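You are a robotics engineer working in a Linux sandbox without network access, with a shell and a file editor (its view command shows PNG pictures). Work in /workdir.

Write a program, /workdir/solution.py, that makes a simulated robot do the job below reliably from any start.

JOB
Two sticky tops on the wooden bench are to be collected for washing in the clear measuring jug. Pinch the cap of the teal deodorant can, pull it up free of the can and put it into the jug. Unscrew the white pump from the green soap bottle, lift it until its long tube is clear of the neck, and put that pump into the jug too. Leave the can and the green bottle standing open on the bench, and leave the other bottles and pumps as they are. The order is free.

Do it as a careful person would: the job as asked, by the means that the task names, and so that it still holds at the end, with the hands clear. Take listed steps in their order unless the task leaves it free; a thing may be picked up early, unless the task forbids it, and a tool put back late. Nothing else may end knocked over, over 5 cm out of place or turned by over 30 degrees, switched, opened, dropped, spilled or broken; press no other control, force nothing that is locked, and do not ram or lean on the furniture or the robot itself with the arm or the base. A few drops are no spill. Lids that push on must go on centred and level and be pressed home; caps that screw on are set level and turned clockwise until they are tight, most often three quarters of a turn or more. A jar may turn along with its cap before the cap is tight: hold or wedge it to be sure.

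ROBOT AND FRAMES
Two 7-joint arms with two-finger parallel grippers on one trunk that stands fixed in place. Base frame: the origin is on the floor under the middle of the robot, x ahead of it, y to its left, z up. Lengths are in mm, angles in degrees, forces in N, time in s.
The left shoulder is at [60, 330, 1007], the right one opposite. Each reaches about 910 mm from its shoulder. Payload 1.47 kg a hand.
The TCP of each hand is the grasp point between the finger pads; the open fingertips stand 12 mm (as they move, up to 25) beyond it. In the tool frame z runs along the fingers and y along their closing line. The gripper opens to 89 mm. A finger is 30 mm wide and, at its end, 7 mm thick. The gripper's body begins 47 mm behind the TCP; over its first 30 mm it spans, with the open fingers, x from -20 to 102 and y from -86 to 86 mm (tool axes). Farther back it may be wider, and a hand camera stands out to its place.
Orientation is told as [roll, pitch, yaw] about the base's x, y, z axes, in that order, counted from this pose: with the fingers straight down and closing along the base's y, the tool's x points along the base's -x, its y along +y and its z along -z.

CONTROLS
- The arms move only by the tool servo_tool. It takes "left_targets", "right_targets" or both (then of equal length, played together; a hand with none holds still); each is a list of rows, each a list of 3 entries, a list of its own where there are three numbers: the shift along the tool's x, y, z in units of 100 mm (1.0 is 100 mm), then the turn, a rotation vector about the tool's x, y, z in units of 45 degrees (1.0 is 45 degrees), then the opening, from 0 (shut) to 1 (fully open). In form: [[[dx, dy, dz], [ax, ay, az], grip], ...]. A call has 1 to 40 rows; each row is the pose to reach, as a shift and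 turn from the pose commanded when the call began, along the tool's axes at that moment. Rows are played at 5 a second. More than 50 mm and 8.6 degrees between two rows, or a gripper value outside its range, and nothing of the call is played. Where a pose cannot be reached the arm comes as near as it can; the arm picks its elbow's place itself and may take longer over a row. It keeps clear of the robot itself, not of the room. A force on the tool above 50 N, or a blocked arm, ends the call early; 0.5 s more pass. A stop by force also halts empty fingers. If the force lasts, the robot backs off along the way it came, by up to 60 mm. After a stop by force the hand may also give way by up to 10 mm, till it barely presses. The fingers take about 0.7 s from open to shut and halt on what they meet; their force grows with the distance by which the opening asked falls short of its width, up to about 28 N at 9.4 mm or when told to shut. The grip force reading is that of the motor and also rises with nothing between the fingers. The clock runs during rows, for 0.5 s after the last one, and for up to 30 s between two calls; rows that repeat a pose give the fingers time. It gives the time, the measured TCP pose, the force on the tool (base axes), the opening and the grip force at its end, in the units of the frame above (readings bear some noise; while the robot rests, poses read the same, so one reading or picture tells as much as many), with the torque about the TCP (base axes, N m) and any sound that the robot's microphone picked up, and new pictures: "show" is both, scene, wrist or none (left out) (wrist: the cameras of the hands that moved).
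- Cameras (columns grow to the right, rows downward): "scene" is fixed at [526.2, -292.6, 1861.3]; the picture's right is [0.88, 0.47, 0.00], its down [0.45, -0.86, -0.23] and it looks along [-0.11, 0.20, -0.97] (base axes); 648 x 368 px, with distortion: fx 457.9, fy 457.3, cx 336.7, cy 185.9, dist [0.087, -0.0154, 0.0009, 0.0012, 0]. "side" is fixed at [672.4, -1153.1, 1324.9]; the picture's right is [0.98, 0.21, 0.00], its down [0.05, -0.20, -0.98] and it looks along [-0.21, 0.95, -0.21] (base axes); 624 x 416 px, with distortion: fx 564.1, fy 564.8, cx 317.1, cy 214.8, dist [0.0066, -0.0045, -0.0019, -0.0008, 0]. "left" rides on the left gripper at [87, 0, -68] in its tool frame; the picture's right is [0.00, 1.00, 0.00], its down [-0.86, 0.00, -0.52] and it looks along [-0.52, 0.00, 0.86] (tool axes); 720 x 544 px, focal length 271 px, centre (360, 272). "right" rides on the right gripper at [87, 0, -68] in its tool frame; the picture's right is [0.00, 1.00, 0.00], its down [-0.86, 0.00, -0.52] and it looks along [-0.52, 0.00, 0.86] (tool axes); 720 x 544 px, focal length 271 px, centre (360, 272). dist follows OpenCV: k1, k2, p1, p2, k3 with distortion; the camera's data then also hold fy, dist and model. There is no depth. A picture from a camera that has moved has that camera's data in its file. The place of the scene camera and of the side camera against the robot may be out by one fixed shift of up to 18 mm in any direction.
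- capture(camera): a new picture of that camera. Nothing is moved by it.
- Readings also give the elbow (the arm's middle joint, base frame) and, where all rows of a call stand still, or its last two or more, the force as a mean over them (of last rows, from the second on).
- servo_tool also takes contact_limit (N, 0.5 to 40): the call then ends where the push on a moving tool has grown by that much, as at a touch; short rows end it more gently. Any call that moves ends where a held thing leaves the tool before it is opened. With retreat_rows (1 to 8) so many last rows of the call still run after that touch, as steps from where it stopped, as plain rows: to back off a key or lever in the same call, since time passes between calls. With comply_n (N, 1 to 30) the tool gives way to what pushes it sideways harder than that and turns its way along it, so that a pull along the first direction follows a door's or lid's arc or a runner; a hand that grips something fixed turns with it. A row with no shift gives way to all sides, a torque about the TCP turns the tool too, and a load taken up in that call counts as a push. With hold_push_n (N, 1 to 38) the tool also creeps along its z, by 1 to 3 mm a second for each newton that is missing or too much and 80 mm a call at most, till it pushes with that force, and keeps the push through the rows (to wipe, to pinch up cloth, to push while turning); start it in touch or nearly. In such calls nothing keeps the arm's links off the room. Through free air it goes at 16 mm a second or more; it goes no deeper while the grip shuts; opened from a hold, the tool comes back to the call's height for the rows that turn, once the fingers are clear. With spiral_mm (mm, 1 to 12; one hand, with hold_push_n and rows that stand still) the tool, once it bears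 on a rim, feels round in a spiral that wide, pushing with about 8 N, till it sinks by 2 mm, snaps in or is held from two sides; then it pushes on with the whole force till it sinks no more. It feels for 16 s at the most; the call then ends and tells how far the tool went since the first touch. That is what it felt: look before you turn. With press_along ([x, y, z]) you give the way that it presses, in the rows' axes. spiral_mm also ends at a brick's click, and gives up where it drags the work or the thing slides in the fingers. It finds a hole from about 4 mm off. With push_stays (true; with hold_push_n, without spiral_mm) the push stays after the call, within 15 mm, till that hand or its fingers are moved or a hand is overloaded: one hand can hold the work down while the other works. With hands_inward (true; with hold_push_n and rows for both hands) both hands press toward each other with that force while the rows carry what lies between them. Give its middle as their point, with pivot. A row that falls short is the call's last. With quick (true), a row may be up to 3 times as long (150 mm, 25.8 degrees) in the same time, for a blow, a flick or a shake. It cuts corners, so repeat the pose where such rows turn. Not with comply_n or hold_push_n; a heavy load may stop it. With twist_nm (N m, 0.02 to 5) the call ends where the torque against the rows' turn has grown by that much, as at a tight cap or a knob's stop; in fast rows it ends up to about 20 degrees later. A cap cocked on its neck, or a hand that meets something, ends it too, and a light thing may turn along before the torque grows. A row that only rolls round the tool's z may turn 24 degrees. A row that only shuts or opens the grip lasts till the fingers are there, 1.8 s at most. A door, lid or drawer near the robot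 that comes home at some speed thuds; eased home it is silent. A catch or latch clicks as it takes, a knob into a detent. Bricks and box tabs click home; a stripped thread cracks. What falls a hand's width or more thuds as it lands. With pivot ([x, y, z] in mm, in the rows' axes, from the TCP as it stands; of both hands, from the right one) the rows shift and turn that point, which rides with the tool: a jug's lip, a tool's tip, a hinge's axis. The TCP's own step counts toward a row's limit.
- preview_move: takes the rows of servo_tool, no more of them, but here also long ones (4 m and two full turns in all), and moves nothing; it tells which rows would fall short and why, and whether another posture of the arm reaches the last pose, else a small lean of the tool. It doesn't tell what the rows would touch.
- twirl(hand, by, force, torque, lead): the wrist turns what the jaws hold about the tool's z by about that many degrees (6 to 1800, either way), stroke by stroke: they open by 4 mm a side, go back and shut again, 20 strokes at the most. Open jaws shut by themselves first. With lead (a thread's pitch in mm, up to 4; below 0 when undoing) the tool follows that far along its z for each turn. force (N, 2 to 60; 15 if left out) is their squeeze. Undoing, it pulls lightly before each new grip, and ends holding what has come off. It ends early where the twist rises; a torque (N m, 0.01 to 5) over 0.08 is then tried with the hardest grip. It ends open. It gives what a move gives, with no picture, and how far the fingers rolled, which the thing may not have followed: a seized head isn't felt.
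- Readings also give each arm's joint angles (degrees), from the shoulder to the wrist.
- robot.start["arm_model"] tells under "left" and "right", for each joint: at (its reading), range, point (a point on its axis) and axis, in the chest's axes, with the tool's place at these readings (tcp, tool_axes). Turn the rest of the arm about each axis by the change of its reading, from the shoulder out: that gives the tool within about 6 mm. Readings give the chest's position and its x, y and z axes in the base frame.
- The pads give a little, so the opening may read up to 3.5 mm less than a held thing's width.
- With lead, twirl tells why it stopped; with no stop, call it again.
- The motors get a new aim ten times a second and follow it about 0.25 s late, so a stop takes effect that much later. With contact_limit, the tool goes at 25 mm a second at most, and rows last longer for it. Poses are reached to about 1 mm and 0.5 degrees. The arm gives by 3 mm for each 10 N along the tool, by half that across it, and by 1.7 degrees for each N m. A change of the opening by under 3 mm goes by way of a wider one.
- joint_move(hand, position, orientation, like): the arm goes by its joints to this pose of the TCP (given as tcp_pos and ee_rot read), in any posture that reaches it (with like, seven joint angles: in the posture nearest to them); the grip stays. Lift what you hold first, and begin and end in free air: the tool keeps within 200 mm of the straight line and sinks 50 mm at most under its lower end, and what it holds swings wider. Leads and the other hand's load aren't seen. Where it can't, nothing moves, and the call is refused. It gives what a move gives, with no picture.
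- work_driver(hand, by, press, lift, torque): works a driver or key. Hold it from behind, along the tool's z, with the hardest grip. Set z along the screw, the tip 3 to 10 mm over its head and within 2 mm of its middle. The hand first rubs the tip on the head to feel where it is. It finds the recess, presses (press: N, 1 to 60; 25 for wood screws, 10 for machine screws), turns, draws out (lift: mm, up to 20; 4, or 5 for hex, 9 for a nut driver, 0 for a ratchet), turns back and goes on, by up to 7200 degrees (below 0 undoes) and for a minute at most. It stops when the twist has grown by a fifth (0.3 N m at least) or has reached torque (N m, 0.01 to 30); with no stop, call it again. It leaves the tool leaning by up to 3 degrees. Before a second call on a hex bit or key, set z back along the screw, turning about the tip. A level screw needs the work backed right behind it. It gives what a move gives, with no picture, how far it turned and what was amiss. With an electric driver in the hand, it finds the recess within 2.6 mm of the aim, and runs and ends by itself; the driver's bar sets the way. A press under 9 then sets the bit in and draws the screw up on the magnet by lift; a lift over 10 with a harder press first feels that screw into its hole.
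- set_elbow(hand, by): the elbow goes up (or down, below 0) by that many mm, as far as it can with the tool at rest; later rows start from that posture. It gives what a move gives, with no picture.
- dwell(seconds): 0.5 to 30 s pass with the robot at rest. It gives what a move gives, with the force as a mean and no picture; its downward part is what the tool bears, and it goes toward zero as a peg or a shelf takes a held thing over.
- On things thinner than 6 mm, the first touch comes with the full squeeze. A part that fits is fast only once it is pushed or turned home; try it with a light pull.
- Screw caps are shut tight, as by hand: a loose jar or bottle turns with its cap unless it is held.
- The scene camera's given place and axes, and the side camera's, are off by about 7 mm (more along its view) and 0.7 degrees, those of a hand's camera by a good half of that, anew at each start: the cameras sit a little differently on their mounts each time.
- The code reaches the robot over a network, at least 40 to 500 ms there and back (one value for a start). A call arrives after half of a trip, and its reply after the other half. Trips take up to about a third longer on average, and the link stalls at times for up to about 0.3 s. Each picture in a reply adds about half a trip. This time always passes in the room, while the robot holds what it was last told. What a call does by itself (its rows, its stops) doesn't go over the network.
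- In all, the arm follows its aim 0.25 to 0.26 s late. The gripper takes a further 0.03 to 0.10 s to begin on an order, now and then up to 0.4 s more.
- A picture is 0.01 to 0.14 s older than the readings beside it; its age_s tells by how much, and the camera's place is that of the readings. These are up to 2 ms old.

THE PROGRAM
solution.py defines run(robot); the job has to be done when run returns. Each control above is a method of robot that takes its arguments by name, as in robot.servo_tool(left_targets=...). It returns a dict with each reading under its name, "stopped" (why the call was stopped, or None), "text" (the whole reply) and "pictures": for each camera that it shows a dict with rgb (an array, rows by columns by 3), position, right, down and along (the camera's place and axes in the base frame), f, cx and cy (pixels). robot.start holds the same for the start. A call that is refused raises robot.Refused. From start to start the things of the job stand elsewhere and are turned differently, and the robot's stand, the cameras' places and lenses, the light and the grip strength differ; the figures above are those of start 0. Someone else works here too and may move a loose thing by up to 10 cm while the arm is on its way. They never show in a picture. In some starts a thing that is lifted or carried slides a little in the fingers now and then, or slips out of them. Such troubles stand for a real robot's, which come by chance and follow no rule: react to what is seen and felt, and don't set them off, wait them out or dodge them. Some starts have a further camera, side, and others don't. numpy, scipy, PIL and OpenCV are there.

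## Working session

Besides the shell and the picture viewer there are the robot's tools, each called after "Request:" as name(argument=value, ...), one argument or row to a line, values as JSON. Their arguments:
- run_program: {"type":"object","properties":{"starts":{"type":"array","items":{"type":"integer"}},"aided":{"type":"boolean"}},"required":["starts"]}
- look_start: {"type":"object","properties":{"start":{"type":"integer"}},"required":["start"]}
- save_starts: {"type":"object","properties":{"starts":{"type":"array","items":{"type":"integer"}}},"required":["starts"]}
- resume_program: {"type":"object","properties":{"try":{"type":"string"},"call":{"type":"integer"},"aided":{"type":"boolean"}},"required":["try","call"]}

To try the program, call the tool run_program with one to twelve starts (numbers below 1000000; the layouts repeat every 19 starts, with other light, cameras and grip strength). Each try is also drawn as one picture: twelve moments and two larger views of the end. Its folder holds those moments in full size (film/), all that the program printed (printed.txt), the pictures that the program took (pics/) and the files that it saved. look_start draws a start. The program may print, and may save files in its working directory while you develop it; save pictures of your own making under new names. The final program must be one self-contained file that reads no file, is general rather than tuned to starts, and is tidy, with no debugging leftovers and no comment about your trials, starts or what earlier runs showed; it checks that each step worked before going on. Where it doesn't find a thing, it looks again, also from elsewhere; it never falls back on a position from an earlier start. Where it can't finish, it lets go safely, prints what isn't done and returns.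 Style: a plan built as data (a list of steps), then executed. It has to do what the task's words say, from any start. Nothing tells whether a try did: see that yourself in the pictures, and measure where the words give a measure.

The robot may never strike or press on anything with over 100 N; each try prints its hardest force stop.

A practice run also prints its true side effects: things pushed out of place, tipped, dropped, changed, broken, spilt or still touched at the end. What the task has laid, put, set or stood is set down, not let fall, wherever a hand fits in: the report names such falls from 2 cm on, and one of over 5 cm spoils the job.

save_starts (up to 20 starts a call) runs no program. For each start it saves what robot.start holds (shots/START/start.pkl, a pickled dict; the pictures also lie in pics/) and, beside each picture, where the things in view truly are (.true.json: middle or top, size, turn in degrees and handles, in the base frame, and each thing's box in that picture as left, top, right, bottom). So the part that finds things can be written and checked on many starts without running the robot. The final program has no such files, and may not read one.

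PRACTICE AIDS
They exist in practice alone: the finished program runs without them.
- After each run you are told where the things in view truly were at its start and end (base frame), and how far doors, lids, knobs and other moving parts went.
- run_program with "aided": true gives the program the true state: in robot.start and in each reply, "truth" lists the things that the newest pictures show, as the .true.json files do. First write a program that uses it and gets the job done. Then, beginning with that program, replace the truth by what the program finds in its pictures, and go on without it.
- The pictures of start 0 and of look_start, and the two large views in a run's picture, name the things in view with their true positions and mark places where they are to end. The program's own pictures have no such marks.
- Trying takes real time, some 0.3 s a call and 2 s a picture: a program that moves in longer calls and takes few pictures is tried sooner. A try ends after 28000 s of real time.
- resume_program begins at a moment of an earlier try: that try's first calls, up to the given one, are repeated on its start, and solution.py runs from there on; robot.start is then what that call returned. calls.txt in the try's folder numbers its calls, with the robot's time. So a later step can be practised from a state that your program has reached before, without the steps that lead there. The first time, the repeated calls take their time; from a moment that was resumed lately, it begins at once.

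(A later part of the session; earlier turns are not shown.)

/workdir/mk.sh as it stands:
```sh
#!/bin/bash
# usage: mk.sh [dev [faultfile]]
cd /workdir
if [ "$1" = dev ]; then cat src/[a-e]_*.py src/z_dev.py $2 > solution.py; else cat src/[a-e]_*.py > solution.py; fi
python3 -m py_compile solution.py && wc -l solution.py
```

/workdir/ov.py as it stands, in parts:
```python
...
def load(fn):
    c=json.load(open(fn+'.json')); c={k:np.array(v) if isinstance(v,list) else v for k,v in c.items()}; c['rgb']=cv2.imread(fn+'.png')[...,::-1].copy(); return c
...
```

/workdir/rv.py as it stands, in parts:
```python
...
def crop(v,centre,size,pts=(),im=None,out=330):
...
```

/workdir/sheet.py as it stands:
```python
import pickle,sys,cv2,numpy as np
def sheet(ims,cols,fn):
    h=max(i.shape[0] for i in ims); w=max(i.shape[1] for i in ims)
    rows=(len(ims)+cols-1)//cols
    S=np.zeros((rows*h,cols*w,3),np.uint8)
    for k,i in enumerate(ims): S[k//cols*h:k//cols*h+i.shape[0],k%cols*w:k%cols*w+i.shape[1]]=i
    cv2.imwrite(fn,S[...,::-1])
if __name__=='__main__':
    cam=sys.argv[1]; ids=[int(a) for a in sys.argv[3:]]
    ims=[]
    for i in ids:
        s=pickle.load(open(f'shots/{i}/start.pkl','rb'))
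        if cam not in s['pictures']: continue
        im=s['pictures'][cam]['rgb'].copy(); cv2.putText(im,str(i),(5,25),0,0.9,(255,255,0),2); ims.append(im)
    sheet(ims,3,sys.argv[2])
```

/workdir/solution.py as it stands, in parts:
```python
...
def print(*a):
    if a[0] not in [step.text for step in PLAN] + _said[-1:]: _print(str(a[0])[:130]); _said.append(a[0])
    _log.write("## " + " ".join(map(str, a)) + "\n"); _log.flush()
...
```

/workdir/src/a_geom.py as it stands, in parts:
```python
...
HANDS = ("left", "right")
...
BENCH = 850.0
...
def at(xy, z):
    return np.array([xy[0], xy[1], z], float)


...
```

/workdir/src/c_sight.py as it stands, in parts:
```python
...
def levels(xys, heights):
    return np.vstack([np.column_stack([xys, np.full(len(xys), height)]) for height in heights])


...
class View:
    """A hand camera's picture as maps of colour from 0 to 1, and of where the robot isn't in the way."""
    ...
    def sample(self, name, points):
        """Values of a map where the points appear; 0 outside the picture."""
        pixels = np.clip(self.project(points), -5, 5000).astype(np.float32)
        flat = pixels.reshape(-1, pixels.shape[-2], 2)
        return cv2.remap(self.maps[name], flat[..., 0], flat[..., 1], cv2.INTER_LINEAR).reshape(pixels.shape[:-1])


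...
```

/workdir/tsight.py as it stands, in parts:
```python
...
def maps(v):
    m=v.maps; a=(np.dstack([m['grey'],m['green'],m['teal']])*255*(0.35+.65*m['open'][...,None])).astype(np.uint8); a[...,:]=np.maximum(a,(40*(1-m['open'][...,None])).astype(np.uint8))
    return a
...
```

```bash
cd /workdir; sed -n 331,640p src/e_job.py
```

```text
def make_way(job, poses):
    """Take the loaded hand to where the other can leave through the poses, and if possible go on to its lookout."""
    rig, hand, holder = job.rig, job.load.hand, job.hold.holder
    arm, other, now = rig.arms[hand], rig.arms[holder], rig.aim[hand]
    leaving = other.follow(rig.joints(holder), poses) or [rig.joints(holder)]
    homeward = np.linspace(leaving[-1], other.postures(lookout_pose(holder, LOOKOUTS[0]))[0], 10)
    sweeps = [np.vstack([other.spheres(q, FULL_OPEN) for q in track]) for track in (leaving, homeward)]
    holding = rig.spheres(holder)

    def loaded(q):
        return np.vstack([arm.spheres(q, rig.width(hand)), carried(job.load.spheres, arm.forward(q)[0])])

    def clear_of_sweeps(pose):
        track = arm.follow(rig.joints(hand), [pose]) if pose.p[0] > WORK_AREA[0][0] + 90 else None
        if not track or min(sphere_gap(loaded(q), holding) for q in track) < room_now - 2:
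            return [False, False]
        return [sphere_gap(loaded(track[-1]), swept) > 20 for swept in sweeps]

    room_now = min(sphere_gap(loaded(rig.joints(hand)), holding), 15.0)
    places = [now] + [shifted(now, reach * heading(a)) for reach in (40, 80, 130, 190, 260) for a in range(0, 360, 30)]
    places.sort(key=lambda pose: 1.2 * apart(pose.p, now.p) + apart(pose.p, job.spots["jug"].xy))
    rig.move(hand, max(places, key=clear_of_sweeps))


def release_body(job, item):
    """Stand the thing on the bench, in its own place, and take the holding hand away."""
    if job.hold is None:
        return
    rig, hand = job.rig, job.hold.holder
    shift = way_home(job, item)
    there = shifted(rig.aim[hand], shift)
    if job.load:
        make_way(job, [there] + side_way_out(there))
    if shift.any():
        rig.move(hand, shifted(rig.aim[hand], 3 * UP), shifted(there, 3 * UP), pace=10.0)
        job.spots[item.body] = Spot(job.spots[item.body].xy + shift[:2], job.spots[item.body].angle)
    if not job.touch_down(hand, 30):
        print(f"The {item.body} was not felt to stand on the bench.")
    job.hold = None
    job.trail[hand] = side_way_out(rig.aim[hand])[:0:-1] + [raised(stand_off(there), rig.aim[hand].p[2] + 3)]
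    rig.grip(hand, FULL_OPEN)
    job.retrace(hand)
    job.park(hand)


def choose_drop(job, item, views):
    """The way into the jug that brings the top lowest; a tube goes down by the wall, away from the cap."""
    rig, hand = job.rig, job.load.hand
    arm, jug = rig.arms[hand], job.spots["jug"]
    posts = job.posts("jug") + posts_of("jug handle", jug)
    strength, cap = best_patch(views, CAN_RADIUS, CAP.colour, within_jug(jug, CAP.jug_heights))

    def cost(spheres):
        if item is CAP:
            return lowest(spheres)
        crowding = max(0, 55 - apart(spheres[0], cap)) if strength > LEAST_PATCH[IN_JUG] else 0
        return spheres[0, 2] + abs(apart(spheres[0], jug.xy) - 36) + 2 * crowding

    choices = drops(rig.aim[hand], job.load.spheres, rig.width(hand) + 12, jug, cost)
    for drop in [drop for drop in choices if untried(drop.release, job.tried)][:300]:
        over = raised(drop.entry, max(drop.entry.p[2], rig.aim[hand].p[2] - 20))
        for way in ([over, drop.entry], [drop.entry]):
            track = arm.follow(rig.joints(hand), way + drop.inside + [drop.release])
            if (track and min(q[5] for q in track) > 10
                    and track_room(arm, track[1:], rig.width(hand) + 10, posts) > LEAST_ROOM):
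                return way, drop
    raise Setback(f"the {hand} hand finds no way into the jug")


def put_in_jug(job, item):
    rig, hand = job.rig, job.load.hand
    if not job.has_load():
        raise Setback(f"the {item.top} is no longer in the fingers")
    views = job.look()
    job.update(views)
    planned = job.spots["jug"].xy
    way, drop = choose_drop(job, item, views)
    job.tried.append(drop.release)
    job.carry(*way, pace=20.0)
    job.confirm("jug")
    entry, *inside, release = (shifted(pose, at(job.spots["jug"].xy - planned, 0))
                               for pose in (drop.entry, *drop.inside, drop.release))
    job.trail[hand] = [raised(release, entry.p[2])]
    job.carry(entry, *inside, shifted(release, 28 * UP), pace=5.0, contact_limit=4)
    if job.touch_down(hand, 28):
        rig.shift(hand, 2 * UP)
    jug = locate("jug", [job.view(OTHER[hand])], job.spots["jug"])
    if jug and apart(jug.xy, job.spots["jug"].xy) > JUG_FOOT_RADIUS:
        raise Setback("the jug is no longer under the hand")
    let_go(job, item)


def let_go(job, item):
    rig, hand = job.rig, job.load.hand
    rig.grip(hand, max(rig.width(hand), item.top_width - 1) + 10)
    job.load, job.state[item.top] = None, LET_GO
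    job.trail[hand] = [drawn_back(rig.aim[hand])]
    withdraw(job, item, hand)


def look_for_top(job, item):
    """See where a top is that no hand holds: in the jug, on a place that was bare before, or back on its body."""
    states = [IN_JUG, ON_BENCH] if job.state[item.top] == LET_GO else [IN_JUG, ON_BENCH, ON]
    bench = levels(grid(*WORK_AREA, 6.0), [BENCH + item.top_width / 2])
    bench = bench[np.min([wood_at(job.earlier, bench + 9 * heading(a)) for a in range(0, 360, 90)], axis=0) > 0.5]

    def found(views):
        job.update(views)
        body, jug = job.spots[item.body], job.spots["jug"]
        beside_jug = bench[np.linalg.norm(bench[:, :2] - jug.xy, axis=1) > JUG_FOOT_RADIUS + 10]
        searches = {IN_JUG: (item.jug_colour, within_jug(jug, item.jug_heights), job.earlier),
                    ON_BENCH: (item.colour, beside_jug, job.earlier),
                    ON: (item.colour, levels(grid_around(body.xy, 9.0, 3.0), item.seat + np.arange(0, 41, 8)), [])}
        patches = {state: best_patch(views, item.top_width / 2, *searches[state]) for state in states}
        state = max(states, key=lambda state: patches[state][0] - LEAST_PATCH[state])
        strength, job.lying = patches[state]
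        if strength > LEAST_PATCH[state]:
            job.state[item.top] = state
            return True
        # Glints in the jug can be told from a top only at the first lookouts, where the earlier views were taken.
        states[:] = [state for state in states if state != IN_JUG]
        return False

    if not job.survey(found):
        raise Setback(f"can't find the {item.top}")


def look_at_lying(job, item, hand):
    """Place and direction of a top on the bench, from close by."""
    views = [job.view(hand)]
    points = levels(grid_around(job.lying, 24.0, 1.5), [BENCH + item.top_width / 2])
    strength, job.lying = best_patch(views, item.top_width / 2, item.colour, points)
    if strength < LEAST_PATCH[ON_BENCH]:
        raise Setback(f"the {item.top} is not seen where it lay")
    pointer = POINTERS.get(item.top)
    return Spot(job.lying, DIRECTIONS[np.argmax(pointing(views, pointer, job.lying))] if pointer else 0.0)


def hover(job, xy):
    """Bring the nearer hand's camera over a place; gives the hand."""
    hand = "left" if xy[1] > 0 else "right"
    pose, q = overhead(job.rig.arms[hand], xy)
    if pose is None:
        raise Setback("the place is out of reach")
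    job.rig.swing(hand, pose, q)
    return hand


def pick_up(job, item):
    rig = job.rig
    job.state[item.top] = LOOSE
    looker = hover(job, job.lying)
    spot = look_at_lying(job, item, looker)
    jug = job.spots["jug"].xy
    hands = sorted(HANDS, key=lambda hand: sum(apart(rig.arms[hand].shoulder, xy) for xy in (spot.xy, jug)))
    takes = [(hand, take) for hand in hands for take in lying_takes(rig.arms[hand], item, spot, job.posts())]
    if not takes:
        raise Setback(f"there is no room to pick up the {item.top}")
    hand, take = max(takes, key=lambda entry: (untried(entry[1].grasp, job.tried), min(entry[1].room, 3 * LEAST_ROOM)))
    job.tried.append(take.grasp)
    job.park(OTHER[hand])
    rig.swing(hand, take.way_out[-1], take.q_high)
    rig.grip(hand, take.opening)
    for pose in take.way_out[-2::-1]:
        job.advance(hand, pose, pace=15.0)
    shift = at(look_at_lying(job, item, hand).xy - spot.xy, 0)
    job.advance(hand, shifted(take.way_out[0], shift))
    job.advance(hand, shifted(take.grasp, shift), contact_limit=5)
    rig.grip(hand, 0)
    if not rig.grips(hand, item.top_width + 5, slack=14.0):
        raise Setback(f"the fingers closed to {rig.width(hand):.0f} mm, which is not the {item.top}")
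    job.load = Load(hand, in_tool(lying_spheres(item, Spot(job.lying, spot.angle)), rig.pose(hand)))
    job.state[item.top], job.trail[hand] = IN_HAND, []
    job.carry(*[shifted(pose, shift) for pose in take.way_out[:-1]], take.way_out[-1], pace=15.0)


def set_down(job, item):
    """Put a top that can't be got into the jug on the nearest bare place of the bench."""
    rig, hand = job.rig, job.load.hand
    arm, now, views = rig.arms[hand], rig.aim[hand], job.look()
    drop = (lowest(carried(job.load.spheres, now)) - BENCH) * UP
    for xy in sorted(grid(*WORK_AREA, 40.0), key=lambda xy: apart(xy, now.p)):
        over = Pose(at(xy, now.p[2]), now.R)
        low = shifted(over, 20 * UP - drop)
        if not bare(views, rings(xy, (25, BENCH), (60, BENCH), (90, BENCH))):
            continue
        away = drawn_back(shifted(over, -drop))
        track = arm.follow(rig.joints(hand), [over, low, away, raised(away, now.p[2])])
        if track and track_room(arm, track, rig.width(hand) + 10, job.posts()) > LEAST_ROOM:
            rig.move(hand, over, low, pace=15.0)
            break
    job.touch_down(hand, rig.aim[hand].p[2] - BENCH)
    let_go(job, item)
    job.state[item.top] = ON_BENCH


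def attempt(action, *arguments):
    """Run an action; False after a setback."""
    try:
        action(*arguments)
    except Setback as setback:
        print(f"Setback: {setback}.")
        return False
    return True


def withdraw(job, item, hand):
    """Bring a hand up into free air the way it came; an empty one opens first and goes to its lookout."""
    rig, loaded = job.rig, job.load is not None and job.load.hand == hand
    if not loaded and rig.opening[hand] == 0:
        rig.grip(hand, min(FULL_OPEN, max(rig.width(hand) + 20, item.opening)))
    attempt(job.retrace, hand)
    if rig.aim[hand].p[2] < SWING_HEIGHT - 40:
        rig.move(hand, raised(rig.aim[hand], SWING_HEIGHT - 20), contact_limit=10)
    if not loaded:
        job.park(hand)


def recover(job, item):
    """After a setback: let go of a top that isn't free, stand its body on the bench, and clear the hands."""
    if job.load and not (job.state[item.top] == IN_HAND and job.has_load()):
        job.load, job.state[item.top] = None, LOOSE
    holder = job.hold and job.hold.holder
    for hand in sorted(HANDS, key=lambda hand: (hand == holder, -job.rig.aim[hand].p[2])):
        if hand == holder:
            attempt(release_body, job, item)
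        attempt(withdraw, job, item, hand)
    job.hold = None
    if item.body in job.pointings:
        job.pointings[item.body][:] = 0


# ---------------------------------------------------------------- the plan

# A step is carried out when its top is in the step's state, and passed over otherwise.
Step = namedtuple("Step", "text item state action")
PLAN = [
    Step("look where the cap has gone", CAP, LOOSE, look_for_top),
    Step("find the can and the jug", CAP, ON, find),
    Step("make room to hold the can", CAP, ON, make_room),
    Step("hold the can", CAP, ON, hold_body),
    Step("pinch the cap", CAP, ON, grip_top),
    Step("pull the cap up off the can", CAP, ON, pull_cap),
    Step("leave the can standing", CAP, IN_HAND, release_body),
    Step("pick up the fallen cap", CAP, ON_BENCH, pick_up),
    Step("put the cap into the jug", CAP, IN_HAND, put_in_jug),
    Step("see that the cap is in the jug", CAP, LET_GO, look_for_top),
    Step("look where the pump has gone", PUMP, LOOSE, look_for_top),
    Step("find the green bottle and the jug", PUMP, ON, find),
    Step("make room to hold the bottle", PUMP, ON, make_room),
    Step("hold the bottle", PUMP, ON, hold_body),
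    Step("grip the collar of the pump", PUMP, ON, grip_top),
    Step("unscrew the pump and lift its tube clear", PUMP, ON, unscrew_pump),
    Step("leave the bottle standing", PUMP, IN_HAND, release_body),
    Step("pick up the fallen pump", PUMP, ON_BENCH, pick_up),
    Step("put the pump into the jug", PUMP, IN_HAND, put_in_jug),
    Step("see that the pump is in the jug", PUMP, LET_GO, look_for_top),
]
ROUNDS = 8


def go_through(job, steps):
    for step in steps:
        if step.state == job.state[step.item.top]:
            print(step.text)
            step.action(job, step.item)


def collect(job, item):
    """Go through the item's steps till its top is seen in the jug; after a setback, begin again from safe places."""
    steps = [step for step in PLAN if step.item is item]
    for _ in range(ROUNDS):
        if not attempt(go_through, job, steps):
            attempt(recover, job, item)
        if job.state[item.top] == IN_JUG:
            return
    if job.load:
        attempt(set_down, job, item)


def report(job):
    views = job.look()
    for item in ITEMS:
        state, spot = job.state[item.top], job.spots.get(item.body)
        print(f"{'Done' if state == IN_JUG else 'Not done'}: the {item.top} is {state}.")
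        if spot and bare(views, levels([spot.xy], BENCH + np.arange(50, 90, 5))):
            print(f"Not done: the {item.body} is not seen standing in its place.")


def run(robot):
    job = Job(robot)
    for item in ITEMS:
        collect(job, item)
    report(job)
```

```bash
cd /workdir; cp -r src src_v4; ./mk.sh; python3 -m pyflakes solution.py 2>/dev/null || echo "no pyflakes"; grep -n -i -E "open\(|pickle|truth|debug|imwrite|start ?[0-9]|trial|run [0-9]" solution.py; tail -8 solution.py; md5sum solution.py; python3 -c "
s=[5003,12877,23411,36094,47520,61139,72858,88006,99173,120445,233018,654321, 700013,810020]
print([(x,x%19) for x in s])"
```

```text
1468 solution.py
no pyflakes
            print(f"Not done: the {item.body} is not seen standing in its place.")


def run(robot):
    job = Job(robot)
    for item in ITEMS:
        collect(job, item)
    report(job)
51bf3b2f28fa9fd623652f95a1e0e3b9  solution.py
[(5003, 6), (12877, 14), (23411, 3), (36094, 13), (47520, 1), (61139, 16), (72858, 12), (88006, 17), (99173, 12), (120445, 4), (233018, 2), (654321, 18), (700013, 15), (810020, 12)]
```

Request:
run_program(
  starts=[5003,12877,23411,36094,47520,61139,72858,88006,120445,233018,654321,700013],
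)

```text
start 5003: the program ran to its end; ended at 267 s after 146 calls; force stops 0; side effects: none; picture: runs/020_start5003/film.png
truly, at the start (base frame, mm): deodorant can middle [510.0, -109.0, 927.0], turned 72.0 degrees; lid middle [510.0, -109.0, 994.0], turned 72.0 degrees; measuring jug middle [443.0, 51.0, 922.0], turned 93.0 degrees; soap bottle middle [550.0, 180.0, 906.0], turned 90.0 degrees; soap pump middle [550.0, 180.0, 915.0], turned 90.0 degrees; soap pump head middle [550.0, 187.0, 990.0], slid to -0.0 (shut 0.0, open 12.0)
truly, at the end (base frame, mm): deodorant can middle [509.0, -109.0, 927.0], turned 72.0 degrees; lid middle [431.0, 52.0, 875.0], turned 91.0 degrees; measuring jug middle [443.0, 51.0, 922.0], turned 93.0 degrees; soap bottle middle [563.0, 192.0, 906.0], turned 89.0 degrees; soap pump middle [441.0, 14.0, 907.0], turned 86.0 degrees
truly, parts that move: soap pump head slides from 0 (shut) to 12 (open) mm: -0 at the start, -0 to -0 on the way, -0 at the end; top drawer chest drawer slides from 0 (shut) to 575 (open) mm: 0 at the start, 0 to 0 on the way, 0 at the end; pump sleeve turns from 0 (shut) to 360 (open) degrees: 0 at the start, 0 to 0 on the way, 0 at the end; cleaning cupboard drawer slides from 0 (shut) to 575 (open) mm: 0 at the start, 0 to 0 on the way, 0 at the end
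find the can and the jug
make room to hold the can
hold the can
pinch the cap
pull the cap up off the can
leave the can standing
put the cap into the jug
see that the cap is in the jug
find the green bottle and the jug
make room to hold the bottle
hold the bottle
grip the collar of the pump
unscrew the pump and lift its tube clear
leave the bottle standing
put the pump into the jug
see that the pump is in the jug
Done: the cap is in the jug.
Done: the pump is in the jug.

start 12877: the program ran to its end; ended at 214 s after 130 calls; force stops 0; side effects: none; picture: runs/020_start12877/film.png
truly, at the start (base frame, mm): deodorant can middle [582.0, -186.0, 927.0], turned 29.0 degrees; lid middle [582.0, -186.0, 994.0], turned 29.0 degrees; measuring jug middle [414.0, -8.0, 922.0], turned 121.0 degrees; soap bottle middle [500.0, 180.0, 906.0], turned 90.0 degrees; soap pump middle [500.0, 180.0, 915.0], turned 90.0 degrees; soap pump head middle [500.0, 187.0, 990.0], slid to -0.0 (shut 0.0, open 12.0)
truly, at the end (base frame, mm): deodorant can middle [584.0, -185.0, 927.0], turned 28.0 degrees; lid middle [438.0, -28.0, 878.0], turned 37.0 degrees; measuring jug middle [414.0, -8.0, 922.0], turned 121.0 degrees; soap bottle middle [500.0, 180.0, 906.0], turned 90.0 degrees; soap pump middle [399.0, -22.0, 907.0], turned -2.0 degrees
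truly, parts that move: soap pump head slides from 0 (shut) to 12 (open) mm: -0 at the start, -0 to -0 on the way, -0 at the end; second drawer chest drawer slides from 0 (shut) to 575 (open) mm: 0 at the start, 0 to 0 on the way, 0 at the end; pump sleeve turns from 0 (shut) to 360 (open) degrees: 0 at the start, 0 to 0 on the way, 0 at the end; pump sleeve turns from 0 (shut) to 360 (open) degrees: 0 at the start, 0 to 0 on the way, 0 at the end; pump sleeve turns from 0 (shut) to 360 (open) degrees: -0 at the start, -0 to -0 on the way, -0 at the end
find the can and the jug
make room to hold the can
hold the can
pinch the cap
pull the cap up off the can
leave the can standing
put the cap into the jug
see that the cap is in the jug
find the green bottle and the jug
make room to hold the bottle
hold the bottle
grip the collar of the pump
unscrew the pump and lift its tube clear
leave the bottle standing
put the pump into the jug
see that the pump is in the jug
Done: the cap is in the jug.
Done: the pump is in the jug.

start 23411: the program ran to its end; ended at 221 s after 127 calls; force stops 0; side effects: none; picture: runs/020_start23411/film.png
truly, at the start (base frame, mm): deodorant can middle [696.0, -231.0, 927.0], turned -125.0 degrees; lid middle [696.0, -231.0, 994.0], turned -125.0 degrees; measuring jug middle [502.0, 32.0, 922.0], turned 64.0 degrees; soap bottle middle [500.0, 180.0, 906.0], turned 90.0 degrees; soap pump middle [500.0, 180.0, 915.0], turned 90.0 degrees; soap pump head middle [500.0, 187.0, 990.0], slid to -0.0 (shut 0.0, open 12.0)
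truly, at the end (base frame, mm): deodorant can middle [695.0, -231.0, 927.0], turned -125.0 degrees; lid middle [508.0, 12.0, 878.0], turned -134.0 degrees; measuring jug middle [502.0, 32.0, 922.0], turned 64.0 degrees; soap bottle middle [500.0, 183.0, 906.0], turned 91.0 degrees; soap pump middle [484.0, 1.0, 907.0], turned 35.0 degrees
truly, parts that move: soap pump head slides from 0 (shut) to 12 (open) mm: -0 at the start, -0 to -0 on the way, -0 at the end; pump sleeve turns from 0 (shut) to 360 (open) degrees: -0 at the start, -0 to 0.1 on the way, 0.1 at the end; cleaning cupboard drawer slides from 0 (shut) to 575 (open) mm: 0 at the start, 0 to 0 on the way, 0 at the end; pump sleeve turns from 0 (shut) to 360 (open) degrees: 0 at the start, 0 to 0 on the way, 0 at the end; pump sleeve turns from 0 (shut) to 360 (open) degrees: -0 at the start, -0 to -0 on the way, -0 at the end; pump sleeve turns from 0 (shut) to 360 (open) degrees: 0 at the start, 0 to 0 on the way, 0 at the end
find the can and the jug
make room to hold the can
hold the can
pinch the cap
pull the cap up off the can
leave the can standing
put the cap into the jug
see that the cap is in the jug
find the green bottle and the jug
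make room to hold the bottle
hold the bottle
grip the collar of the pump
unscrew the pump and lift its tube clear
leave the bottle standing
put the pump into the jug
see that the pump is in the jug
Done: the cap is in the jug.
Done: the pump is in the jug.

start 36094: the program ran to its end; ended at 212 s after 119 calls; force stops 0; side effects: none; picture: runs/020_start36094/film.png
truly, at the start (base frame, mm): deodorant can middle [420.0, -392.0, 927.0], turned 55.0 degrees; lid middle [420.0, -392.0, 994.0], turned 55.0 degrees; measuring jug middle [477.0, 5.0, 922.0], turned -65.0 degrees; soap bottle middle [500.0, 180.0, 906.0], turned 90.0 degrees; soap pump middle [500.0, 180.0, 915.0], turned 90.0 degrees; soap pump head middle [500.0, 187.0, 990.0], slid to -0.0 (shut 0.0, open 12.0)
truly, at the end (base frame, mm): deodorant can middle [417.0, -391.0, 927.0], turned 56.0 degrees; lid middle [470.0, 40.0, 875.0], turned 53.0 degrees; measuring jug middle [477.0, 5.0, 922.0], turned -65.0 degrees; soap bottle middle [501.0, 181.0, 906.0], turned 91.0 degrees; soap pump middle [474.0, 11.0, 896.0], turned -100.0 degrees
truly, parts that move: soap pump head slides from 0 (shut) to 12 (open) mm: -0 at the start, -0 to -0 on the way, -0 at the end; second drawer chest drawer slides from 0 (shut) to 575 (open) mm: 0 at the start, 0 to 0 on the way, 0 at the end; pump sleeve turns from 0 (shut) to 360 (open) degrees: 0 at the start, 0 to 0 on the way, 0 at the end
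find the can and the jug
make room to hold the can
hold the can
pinch the cap
pull the cap up off the can
leave the can standing
put the cap into the jug
see that the cap is in the jug
find the green bottle and the jug
make room to hold the bottle
hold the bottle
grip the collar of the pump
unscrew the pump and lift its tube clear
leave the bottle standing
put the pump into the jug
see that the pump is in the jug
Done: the cap is in the jug.
Done: the pump is in the jug.

start 47520: the program ran to its end; ended at 225 s after 127 calls; force stops 0; side effects: none; picture: runs/020_start47520/film.png
truly, at the start (base frame, mm): deodorant can middle [415.0, -387.0, 927.0], turned -131.0 degrees; lid middle [415.0, -387.0, 994.0], turned -131.0 degrees; measuring jug middle [558.0, -20.0, 922.0], turned 131.0 degrees; soap bottle middle [550.0, 130.0, 906.0], turned 90.0 degrees; soap pump middle [550.0, 130.0, 915.0], turned 90.0 degrees; soap pump head middle [550.0, 137.0, 990.0], slid to -0.0 (shut 0.0, open 12.0)
truly, at the end (base frame, mm): deodorant can middle [413.0, -386.0, 927.0], turned -131.0 degrees; lid middle [569.0, -12.0, 875.0], turned -137.0 degrees; measuring jug middle [558.0, -20.0, 922.0], turned 131.0 degrees; soap bottle middle [551.0, 132.0, 906.0], turned 92.0 degrees; soap pump middle [567.0, -54.0, 907.0], turned 92.0 degrees
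truly, parts that move: soap pump head slides from 0 (shut) to 12 (open) mm: -0 at the start, -0 to -0 on the way, -0 at the end; top drawer chest drawer slides from 0 (shut) to 575 (open) mm: 0 at the start, 0 to 0 on the way, 0 at the end; pump sleeve turns from 0 (shut) to 360 (open) degrees: 0 at the start, 0 to 0 on the way, 0 at the end; pump sleeve turns from 0 (shut) to 360 (open) degrees: -0 at the start, -0 to -0 on the way, -0 at the end; pump sleeve turns from 0 (shut) to 360 (open) degrees: -0 at the start, -0 to -0 on the way, 0 at the end; cleaning cupboard drawer slides from 0 (shut) to 575 (open) mm: 0 at the start, 0 to 0 on the way, 0 at the end; pump sleeve turns from 0 (shut) to 360 (open) degrees: 0 at the start, 0 to 0 on the way, 0 at the end; pump sleeve turns from 0 (shut) to 360 (open) degrees: 0 at the start, 0 to 0 on the way, 0 at the end
find the can and the jug
make room to hold the can
hold the can
pinch the cap
pull the cap up off the can
leave the can standing
put the cap into the jug
see that the cap is in the jug
find the green bottle and the jug
make room to hold the bottle
hold the bottle
grip the collar of the pump
unscrew the pump and lift its tube clear
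leave the bottle standing
put the pump into the jug
see that the pump is in the jug
Done: the cap is in the jug.
Done: the pump is in the jug.

start 61139: the program ran to its end; ended at 224 s after 120 calls; force stops 0; side effects: none; picture: runs/020_start61139/film.png
truly, at the start (base frame, mm): deodorant can middle [479.0, -197.0, 927.0], turned -155.0 degrees; lid middle [479.0, -197.0, 994.0], turned -155.0 degrees; measuring jug middle [398.0, 39.0, 922.0], turned 8.0 degrees; soap bottle middle [500.0, 230.0, 906.0], turned 90.0 degrees; soap pump middle [500.0, 230.0, 915.0], turned 90.0 degrees; soap pump head middle [500.0, 237.0, 990.0], slid to -0.0 (shut 0.0, open 12.0)
truly, at the end (base frame, mm): deodorant can middle [481.0, -197.0, 927.0], turned -156.0 degrees; lid middle [386.0, 60.0, 875.0], turned -170.0 degrees; measuring jug middle [398.0, 39.0, 922.0], turned 8.0 degrees; soap bottle middle [500.0, 229.0, 906.0], turned 87.0 degrees; soap pump middle [388.0, 30.0, 897.0], turned -87.0 degrees
truly, parts that move: soap pump head slides from 0 (shut) to 12 (open) mm: -0 at the start, -0 to -0 on the way, -0 at the end; second drawer chest drawer slides from 0 (shut) to 575 (open) mm: 0 at the start, 0 to 0 on the way, 0 at the end; pump sleeve turns from 0 (shut) to 360 (open) degrees: 0 at the start, 0 to 0 on the way, 0 at the end; pump sleeve turns from 0 (shut) to 360 (open) degrees: 0 at the start, 0 to 0 on the way, 0 at the end; pump sleeve turns from 0 (shut) to 360 (open) degrees: -0 at the start, -0 to -0 on the way, -0 at the end
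find the can and the jug
make room to hold the can
hold the can
pinch the cap
pull the cap up off the can
leave the can standing
put the cap into the jug
see that the cap is in the jug
find the green bottle and the jug
make room to hold the bottle
hold the bottle
grip the collar of the pump
unscrew the pump and lift its tube clear
leave the bottle standing
put the pump into the jug
see that the pump is in the jug
Done: the cap is in the jug.
Done: the pump is in the jug.

start 72858: the program ran to its end; ended at 255 s after 135 calls; force stops 0; side effects: none; picture: runs/020_start72858/film.png
truly, at the start (base frame, mm): deodorant can middle [479.0, -315.0, 927.0], turned 106.0 degrees; lid middle [479.0, -315.0, 994.0], turned 106.0 degrees; measuring jug middle [487.0, 58.0, 922.0], turned -120.0 degrees; soap bottle middle [500.0, 230.0, 906.0], turned 90.0 degrees; soap pump middle [500.0, 230.0, 915.0], turned 90.0 degrees; soap pump head middle [500.0, 237.0, 990.0], slid to -0.0 (shut 0.0, open 12.0)
truly, at the end (base frame, mm): deodorant can middle [479.0, -315.0, 927.0], turned 106.0 degrees; lid middle [497.0, 92.0, 875.0], turned 96.0 degrees; measuring jug middle [487.0, 58.0, 922.0], turned -120.0 degrees; soap bottle middle [500.0, 230.0, 906.0], turned 90.0 degrees; soap pump middle [492.0, 49.0, 907.0], turned 89.0 degrees; bottle cap middle [760.0, 410.0, 1048.0], turned -100.0 degrees
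truly, parts that move: soap pump head slides from 0 (shut) to 12 (open) mm: -0 at the start, -0 to -0 on the way, -0 at the end; top drawer chest drawer slides from 0 (shut) to 575 (open) mm: 0 at the start, 0 to 0 on the way, 0 at the end; second drawer chest drawer slides from 0 (shut) to 575 (open) mm: 0 at the start, 0 to 0 on the way, 0 at the end; pump sleeve turns from 0 (shut) to 360 (open) degrees: 0 at the start, 0 to 0 on the way, 0 at the end
find the can and the jug
make room to hold the can
hold the can
pinch the cap
pull the cap up off the can
leave the can standing
put the cap into the jug
see that the cap is in the jug
find the green bottle and the jug
make room to hold the bottle
hold the bottle
grip the collar of the pump
unscrew the pump and lift its tube clear
leave the bottle standing
put the pump into the jug
see that the pump is in the jug
Done: the cap is in the jug.
Done: the pump is in the jug.

start 88006: the program ran to its end; ended at 259 s after 153 calls; force stops 0; side effects: none; picture: runs/020_start88006/film.png
truly, at the start (base frame, mm): deodorant can middle [612.0, -409.0, 927.0], turned 56.0 degrees; lid middle [612.0, -409.0, 994.0], turned 56.0 degrees; measuring jug middle [511.0, -17.0, 922.0], turned 153.0 degrees; soap bottle middle [550.0, 130.0, 906.0], turned 90.0 degrees; soap pump middle [550.0, 130.0, 915.0], turned 90.0 degrees; soap pump head middle [550.0, 137.0, 990.0], slid to -0.0 (shut 0.0, open 12.0)
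truly, at the end (base frame, mm): deodorant can middle [593.0, -387.0, 927.0], turned 56.0 degrees; lid middle [533.0, -27.0, 875.0], turned 59.0 degrees; measuring jug middle [511.0, -17.0, 922.0], turned 153.0 degrees; soap bottle middle [550.0, 129.0, 906.0], turned 92.0 degrees; soap pump middle [513.0, -44.0, 907.0], turned 44.0 degrees
truly, parts that move: soap pump head slides from 0 (shut) to 12 (open) mm: -0 at the start, -0 to -0 on the way, -0 at the end; top drawer chest drawer slides from 0 (shut) to 575 (open) mm: 0 at the start, 0 to 0 on the way, 0 at the end; pump sleeve turns from 0 (shut) to 360 (open) degrees: 0 at the start, 0 to 0 on the way, 0 at the end; second drawer chest drawer slides from 0 (shut) to 575 (open) mm: 0 at the start, 0 to 0 on the way, 0 at the end; cleaning cupboard drawer slides from 0 (shut) to 575 (open) mm: 0 at the start, 0 to 0 on the way, 0 at the end; pump sleeve turns from 0 (shut) to 360 (open) degrees: 0 at the start, 0 to 0 on the way, 0 at the end; pump sleeve turns from 0 (shut) to 360 (open) degrees: -0 at the start, -0 to -0 on the way, -0 at the end; pump sleeve turns from 0 (shut) to 360 (open) degrees: 0 at the start, 0 to 0 on the way, 0 at the end
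find the can and the jug
make room to hold the can
hold the can
pinch the cap
pull the cap up off the can
leave the can standing
put the cap into the jug
see that the cap is in the jug
find the green bottle and the jug
make room to hold the bottle
hold the bottle
grip the collar of the pump
unscrew the pump and lift its tube clear
leave the bottle standing
put the pump into the jug
see that the pump is in the jug
Done: the cap is in the jug.
Done: the pump is in the jug.

start 120445: the program ran to its end; ended at 207 s after 115 calls; force stops 0; side effects: none; picture: runs/020_start120445/film.png
truly, at the start (base frame, mm): deodorant can middle [575.0, -356.0, 927.0], turned 56.0 degrees; lid middle [575.0, -356.0, 994.0], turned 56.0 degrees; measuring jug middle [411.0, -206.0, 922.0], turned 5.0 degrees; soap bottle middle [500.0, 180.0, 906.0], turned 90.0 degrees; soap pump middle [500.0, 180.0, 915.0], turned 90.0 degrees; soap pump head middle [500.0, 187.0, 990.0], slid to -0.0 (shut 0.0, open 12.0)
truly, at the end (base frame, mm): deodorant can middle [573.0, -355.0, 927.0], turned 56.0 degrees; lid middle [393.0, -224.0, 878.0], turned -2.0 degrees; measuring jug middle [411.0, -206.0, 922.0], turned 5.0 degrees; soap bottle middle [499.0, 182.0, 906.0], turned 90.0 degrees; soap pump middle [415.0, -208.0, 905.0], turned 178.0 degrees; soap pump head middle [369.0, -212.0, 965.0], slid to -0.0 (shut 0.0, open 12.0)
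truly, parts that move: soap pump head slides from 0 (shut) to 12 (open) mm: -0 at the start, -0 to -0 on the way, -0 at the end; second drawer chest drawer slides from 0 (shut) to 575 (open) mm: 0 at the start, 0 to 0 on the way, 0 at the end; pump sleeve turns from 0 (shut) to 360 (open) degrees: -0 at the start, -0 to 0.7 on the way, 0.7 at the end
find the can and the jug
make room to hold the can
hold the can
pinch the cap
pull the cap up off the can
leave the can standing
put the cap into the jug
see that the cap is in the jug
find the green bottle and the jug
make room to hold the bottle
hold the bottle
grip the collar of the pump
unscrew the pump and lift its tube clear
leave the bottle standing
put the pump into the jug
see that the pump is in the jug
Done: the cap is in the jug.
Done: the pump is in the jug.

start 233018: the program ran to its end; ended at 282 s after 132 calls; force stops 0; side effects: none; picture: runs/020_start233018/film.png
truly, at the start (base frame, mm): deodorant can middle [355.0, -203.0, 927.0], turned 7.0 degrees; lid middle [355.0, -203.0, 994.0], turned 7.0 degrees; measuring jug middle [457.0, -67.0, 922.0], turned -98.0 degrees; soap bottle middle [500.0, 230.0, 906.0], turned 90.0 degrees; soap pump middle [500.0, 230.0, 915.0], turned 90.0 degrees; soap pump head middle [500.0, 237.0, 990.0], slid to -0.0 (shut 0.0, open 12.0)
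truly, at the end (base frame, mm): deodorant can middle [354.0, -202.0, 927.0], turned 8.0 degrees; lid middle [460.0, -31.0, 875.0], turned -2.0 degrees; measuring jug middle [457.0, -67.0, 922.0], turned -98.0 degrees; soap bottle middle [500.0, 232.0, 906.0], turned 91.0 degrees; soap pump middle [458.0, -73.0, 906.0], turned 87.0 degrees
truly, parts that move: soap pump head slides from 0 (shut) to 12 (open) mm: -0 at the start, -0 to -0 on the way, -0 at the end; pump sleeve turns from 0 (shut) to 360 (open) degrees: -0 at the start, -0 to -0 on the way, 0 at the end
find the can and the jug
make room to hold the can
hold the can
pinch the cap
pull the cap up off the can
leave the can standing
put the cap into the jug
see that the cap is in the jug
find the green bottle and the jug
make room to hold the bottle
hold the bottle
grip the collar of the pump
unscrew the pump and lift its tube clear
leave the bottle standing
put the pump into the jug
see that the pump is in the jug
Done: the cap is in the jug.
Done: the pump is in the jug.

start 654321: the program ran to its end; ended at 238 s after 132 calls; force stops 0; side effects: none; picture: runs/020_start654321/film.png
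truly, at the start (base frame, mm): deodorant can middle [454.0, -263.0, 927.0], turned -78.0 degrees; lid middle [454.0, -263.0, 994.0], turned -78.0 degrees; measuring jug middle [501.0, -154.0, 922.0], turned 3.0 degrees; soap bottle middle [500.0, 130.0, 906.0], turned 90.0 degrees; soap pump middle [500.0, 130.0, 915.0], turned 90.0 degrees; soap pump head middle [500.0, 137.0, 990.0], slid to -0.0 (shut 0.0, open 12.0); soap bottle middle [670.0, 30.0, 906.0], turned -90.0 degrees
truly, at the end (base frame, mm): deodorant can middle [454.0, -263.0, 927.0], turned -78.0 degrees; lid middle [547.0, -59.0, 875.0], turned -92.0 degrees; measuring jug middle [560.0, -77.0, 922.0], turned 3.0 degrees; soap bottle middle [501.0, 130.0, 906.0], turned 90.0 degrees; soap pump middle [537.0, -88.0, 898.0], turned 9.0 degrees
truly, parts that move: soap pump head slides from 0 (shut) to 12 (open) mm: -0 at the start, -0 to -0 on the way, -0 at the end; pump sleeve turns from 0 (shut) to 360 (open) degrees: -0 at the start, -0 to 1 on the way, 1 at the end; cleaning cupboard drawer slides from 0 (shut) to 575 (open) mm: 0 at the start, 0 to 0 on the way, 0 at the end; pump sleeve turns from 0 (shut) to 360 (open) degrees: 0 at the start, 0 to 0 on the way, 0 at the end; pump sleeve turns from 0 (shut) to 360 (open) degrees: -0 at the start, -0 to -0 on the way, -0 at the end; pump sleeve turns from 0 (shut) to 360 (open) degrees: 0 at the start, 0 to 0 on the way, 0 at the end
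find the can and the jug
make room to hold the can
hold the can
pinch the cap
pull the cap up off the can
leave the can standing
put the cap into the jug
see that the cap is in the jug
find the green bottle and the jug
make room to hold the bottle
hold the bottle
grip the collar of the pump
unscrew the pump and lift its tube clear
leave the bottle standing
put the pump into the jug
see that the pump is in the jug
Done: the cap is in the jug.
Not done: the can is not seen standing in its place.
Done: the pump is in the jug.

start 700013: the program ran to its end; ended at 236 s after 130 calls; force stops 0; side effects: none; picture: runs/020_start700013/film.png
truly, at the start (base frame, mm): deodorant can middle [550.0, -366.0, 927.0], turned 7.0 degrees; lid middle [550.0, -366.0, 994.0], turned 7.0 degrees; measuring jug middle [398.0, -50.0, 922.0], turned 171.0 degrees; soap bottle middle [500.0, 180.0, 906.0], turned 90.0 degrees; soap pump middle [500.0, 180.0, 915.0], turned 90.0 degrees; soap pump head middle [500.0, 187.0, 990.0], slid to -0.0 (shut 0.0, open 12.0); soap bottle middle [670.0, 80.0, 906.0], turned -90.0 degrees; soap pump middle [692.0, -41.0, 866.0], turned -30.0 degrees; soap pump head middle [793.0, 219.0, 990.0], slid to -0.0 (shut 0.0, open 12.0); soap pump head middle [660.0, -110.0, 864.0], slid to -0.0 (shut 0.0, open 12.0); bottle cap middle [760.0, 360.0, 1048.0], turned -100.0 degrees; soap pump middle [800.0, 220.0, 915.0], turned -170.0 degrees
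truly, at the end (base frame, mm): deodorant can middle [548.0, -366.0, 927.0], turned 8.0 degrees; lid middle [418.0, -64.0, 878.0], turned 1.0 degrees; measuring jug middle [398.0, -50.0, 922.0], turned 171.0 degrees; soap bottle middle [501.0, 181.0, 906.0], turned 89.0 degrees; soap pump middle [393.0, -54.0, 905.0], turned -3.0 degrees
truly, parts that move: soap pump head slides from 0 (shut) to 12 (open) mm: -0 at the start, -0 to -0 on the way, -0 at the end; second drawer chest drawer slides from 0 (shut) to 575 (open) mm: 0 at the start, 0 to 0 on the way, 0 at the end; pump sleeve turns from 0 (shut) to 360 (open) degrees: 0 at the start, 0 to 0 on the way, 0 at the end; pump sleeve turns from 0 (shut) to 360 (open) degrees: -0 at the start, -0 to -0 on the way, 0 at the end; pump sleeve turns from 0 (shut) to 360 (open) degrees: 0 at the start, 0 to 0 on the way, 0 at the end; pump sleeve turns from 0 (shut) to 360 (open) degrees: 0 at the start, 0 to 0 on the way, 0 at the end; pump sleeve turns from 0 (shut) to 360 (open) degrees: 0 at the start, 0 to 0 on the way, 0 at the end; pump sleeve turns from 0 (shut) to 360 (open) degrees: 0 at the start, 0 to 0 on the way, 0 at the end
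find the can and the jug
make room to hold the can
hold the can
pinch the cap
pull the cap up off the can
leave the can standing
put the cap into the jug
see that the cap is in the jug
find the green bottle and the jug
make room to hold the bottle
hold the bottle
grip the collar of the pump
unscrew the pump and lift its tube clear
leave the bottle standing
put the pump into the jug
see that the pump is in the jug
Done: the cap is in the jug.
Done: the pump is in the jug.
```

View /workdir/runs/020_start654321/film.png

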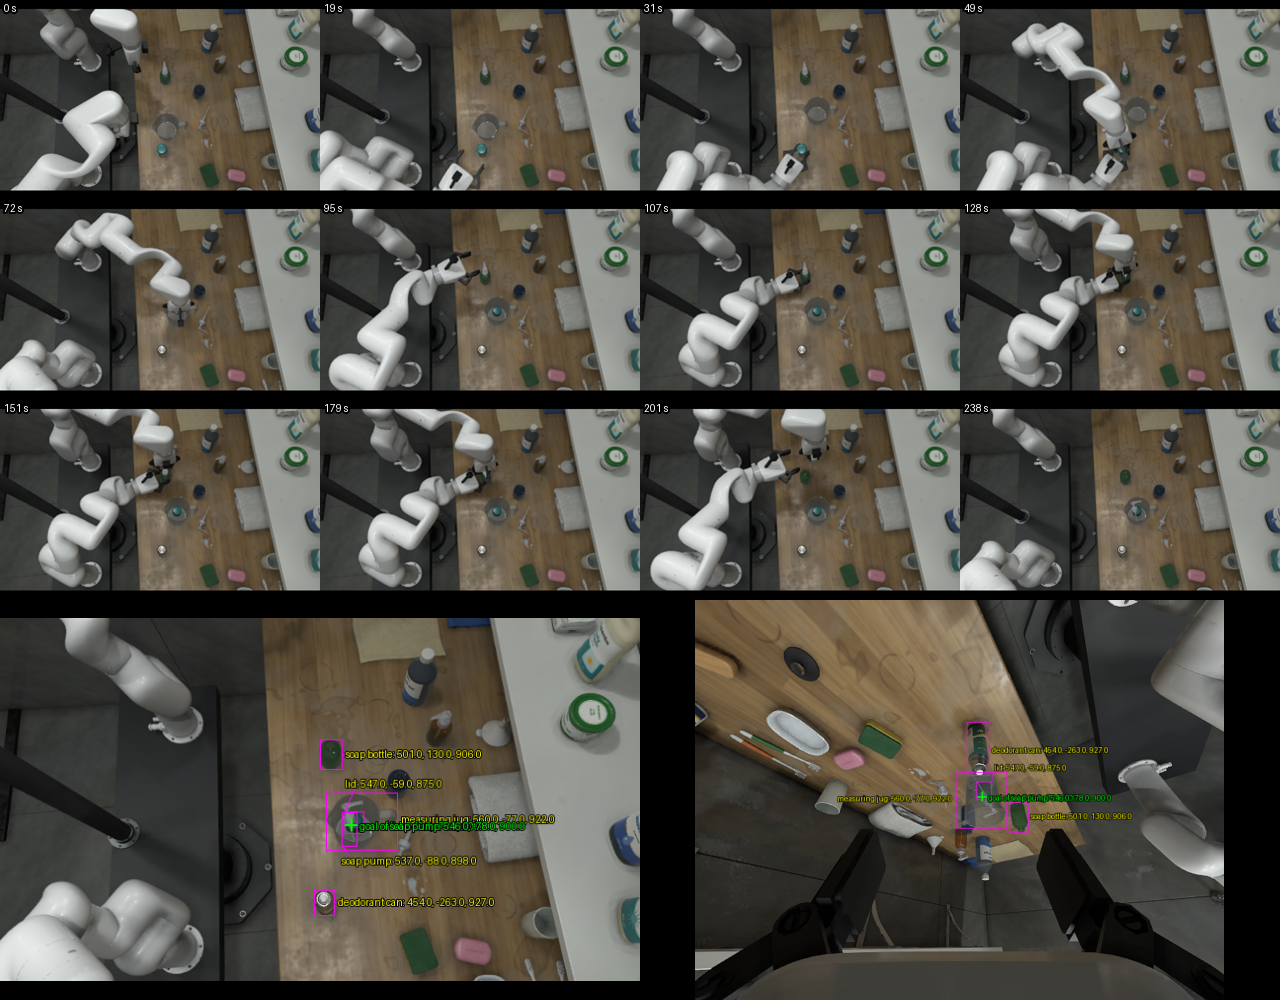

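```bash
cd /workdir; ls runs/020_start654321 runs/020_start654321/pics | head -100; cat rv.py; head -70 runs/020_start654321/calls.txt | cut -c1-160
```

```text
runs/020_start654321:
calls.txt
film
film.png
pics
printed.txt
solution.py

runs/020_start654321/pics:
000_left.json
000_left.png
000_right.json
000_right.png
000_scene.json
000_scene.png
000_side.json
000_side.png
005_left.json
005_left.png
006_right.json
006_right.png
009_left.json
009_left.png
010_right.json
010_right.png
012_left.json
012_left.png
013_right.json
013_right.png
016_left.json
016_left.png
017_right.json
017_right.png
019_left.json
019_left.png
020_right.json
020_right.png
043_left.json
043_left.png
044_right.json
044_right.png
046_left.json
046_left.png
047_right.json
047_right.png
051_right.json
051_right.png
059_left.json
059_left.png
060_right.json
060_right.png
061_left.json
061_left.png
062_right.json
062_right.png
065_left.json
065_left.png
066_right.json
066_right.png
068_left.json
068_left.png
069_right.json
069_right.png
072_left.json
072_left.png
073_right.json
073_right.png
075_left.json
075_left.png
076_right.json
076_right.png
142_left.json
142_left.png
143_right.json
143_right.png
145_left.json
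145_left.png
146_right.json
146_right.png
151_right.json
151_right.png
158_left.json
158_left.png
159_right.json
159_right.png
160_left.json
160_left.png
161_right.json
161_right.png
"""Reload the views of a run."""
import pickle,glob,json,sys,time
for f in sorted(glob.glob('/workdir/src/[a-e]_*.py')): exec(open(f).read())
from sheet import sheet
np.set_printoptions(precision=1,suppress=True,linewidth=200)
def metas(run):
    M=pickle.load(open(f'runs/{run}/views.pkl','rb')); files=sorted(f for f in glob.glob(f'runs/{run}/pics/*.png') if 'left' in f or 'right' in f)
    pos=[np.array(json.load(open(f[:-4]+'.json'))['position']) for f in files]; k=2
    for i,m in enumerate(M):
        if m['n']==0: m['file']=files[0] if np.linalg.norm(pos[0]-m['picture']['position'])<1 else files[1]
        else:
            while np.linalg.norm(pos[k]-m['picture']['position'])>1: k+=1
            m['file']=files[k]; k+=1
    return M[2:]
def mkview(m):
    p=dict(m['picture']); p['rgb']=cv2.imread(m['file'])[...,::-1]; v=View(p,m['shift'],m['spheres'].astype(float)); v.raw=p['rgb']; v.name=m['file'].split('/')[-1][:-4]; return v
def crop(v,centre,size,pts=(),im=None,out=330):
    c=v.project(np.array(centre,float)); r=size*v.focal/np.dot(centre-v.position,v.axes[2]); k=out/(2*r)
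    A=np.array([[k,0,-k*(c[0]-r)],[0,k,-k*(c[1]-r)]])
    im=(255*(v.raw/255.)**.65).astype(np.uint8) if im is None else im
    if im.ndim==2: im=(np.dstack([im]*3)*255).astype(np.uint8)
    o=cv2.warpAffine(im,A,(out,out),flags=cv2.INTER_CUBIC)
    for P,col in zip(pts,[(255,0,0),(0,160,255),(255,255,0)]):
        for u in v.project(np.reshape(P,(-1,3))):
            u=A@[*u,1]
            if np.abs(u).max()<5000: cv2.circle(o,(int(round(u[0])),int(round(u[1]))),1,col,-1)
    cv2.putText(o,v.name,(3,14),0,.5,(255,255,0),1); return o
1 6.8 s joint_move
2 12.3 s joint_move
3 12.5 s capture
4 12.9 s capture
5 18.9 s joint_move
6 19.1 s capture
7 19.5 s capture
8 21.4 s servo_tool
9 21.6 s capture
10 22.0 s capture
11 24.2 s servo_tool
12 24.4 s capture
13 24.8 s capture
14 28.2 s servo_tool
15 28.4 s capture
16 28.8 s capture
17 31.2 s servo_tool
18 34.4 s joint_move
19 36.1 s servo_tool
20 37.5 s servo_tool
21 40.0 s servo_tool
22 41.9 s servo_tool
23 43.2 s servo_tool
24 44.5 s servo_tool
25 45.9 s servo_tool
26 48.8 s servo_tool
27 50.2 s servo_tool
28 51.7 s servo_tool
29 52.8 s servo_tool
30 54.7 s servo_tool
31 57.3 s servo_tool
32 62.3 s joint_move
33 62.5 s capture
34 62.9 s capture
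35 66.3 s servo_tool
36 66.5 s capture
37 67.0 s capture
38 71.5 s servo_tool
39 75.0 s servo_tool
40 75.3 s capture
41 77.2 s servo_tool
42 78.3 s servo_tool
43 82.2 s servo_tool
44 85.9 s joint_move
45 87.8 s servo_tool
46 88.1 s capture
47 88.4 s capture
48 89.2 s capture
49 89.6 s capture
50 94.7 s joint_move
51 94.9 s capture
52 95.2 s capture
53 97.0 s servo_tool
54 97.2 s capture
55 97.6 s capture
56 99.9 s servo_tool
57 100.1 s capture
58 100.5 s capture
59 104.3 s servo_tool
60 104.5 s capture
61 104.9 s capture
62 107.2 s servo_tool
63 111.1 s joint_move
64 113.0 s servo_tool
65 114.5 s servo_tool
66 117.7 s servo_tool
67 119.6 s servo_tool
68 120.9 s servo_tool
69 122.2 s servo_tool
70 123.7 s servo_tool
```

```bash
cd /workdir; cat > t10.py <<'E'
from rv import *
import re,os
def last_views(run):
    vs=[]
    for h in HANDS:
        f=sorted(glob.glob(f'runs/{run}/pics/*_{h}.png'))[-1]; j=json.load(open(f[:-4]+'.json'))
        j['rgb']=cv2.imread(f)[...,::-1]
        v=View(j,np.zeros(3),np.array([[0,0,-5000,1.]])); v.raw=j['rgb']; v.name=f.split('/')[-1]; vs.append(v)
    return vs
if __name__=='__main__':
    vs=last_views('020_start654321'); xy=np.array([454.,-263])
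    P=levels([xy],BENCH+np.arange(50,90,5))
    print([v.sample('wood',P).round(2) for v in vs])
    ims=[crop(v,at(xy,920),110,[P]) for v in vs]+[crop(v,at(xy,920),110,[P],im=v.maps['wood']) for v in vs]
    cv2.imwrite('v/t10.png',np.hstack(ims)[...,::-1])
E
python3 t10.py; cat runs/020_start654321/pics/161_right.json
```

```text
[array([0.9, 0.8, 0.8, 0.7, 0.7, 0.6, 0.6, 0.6], dtype=float32), array([0., 0., 0., 0., 0., 0., 0., 0.], dtype=float32)]
{"position": [309.4, -547.0, 1300.4], "right": [-0.8194, 0.5733, -0.0021], "down": [0.3415, 0.491, 0.8014], "along": [0.4604, 0.656, -0.5981], "f": 270.9, "cx": 360.0, "cy": 272.0, "age_s": 0.042}
```

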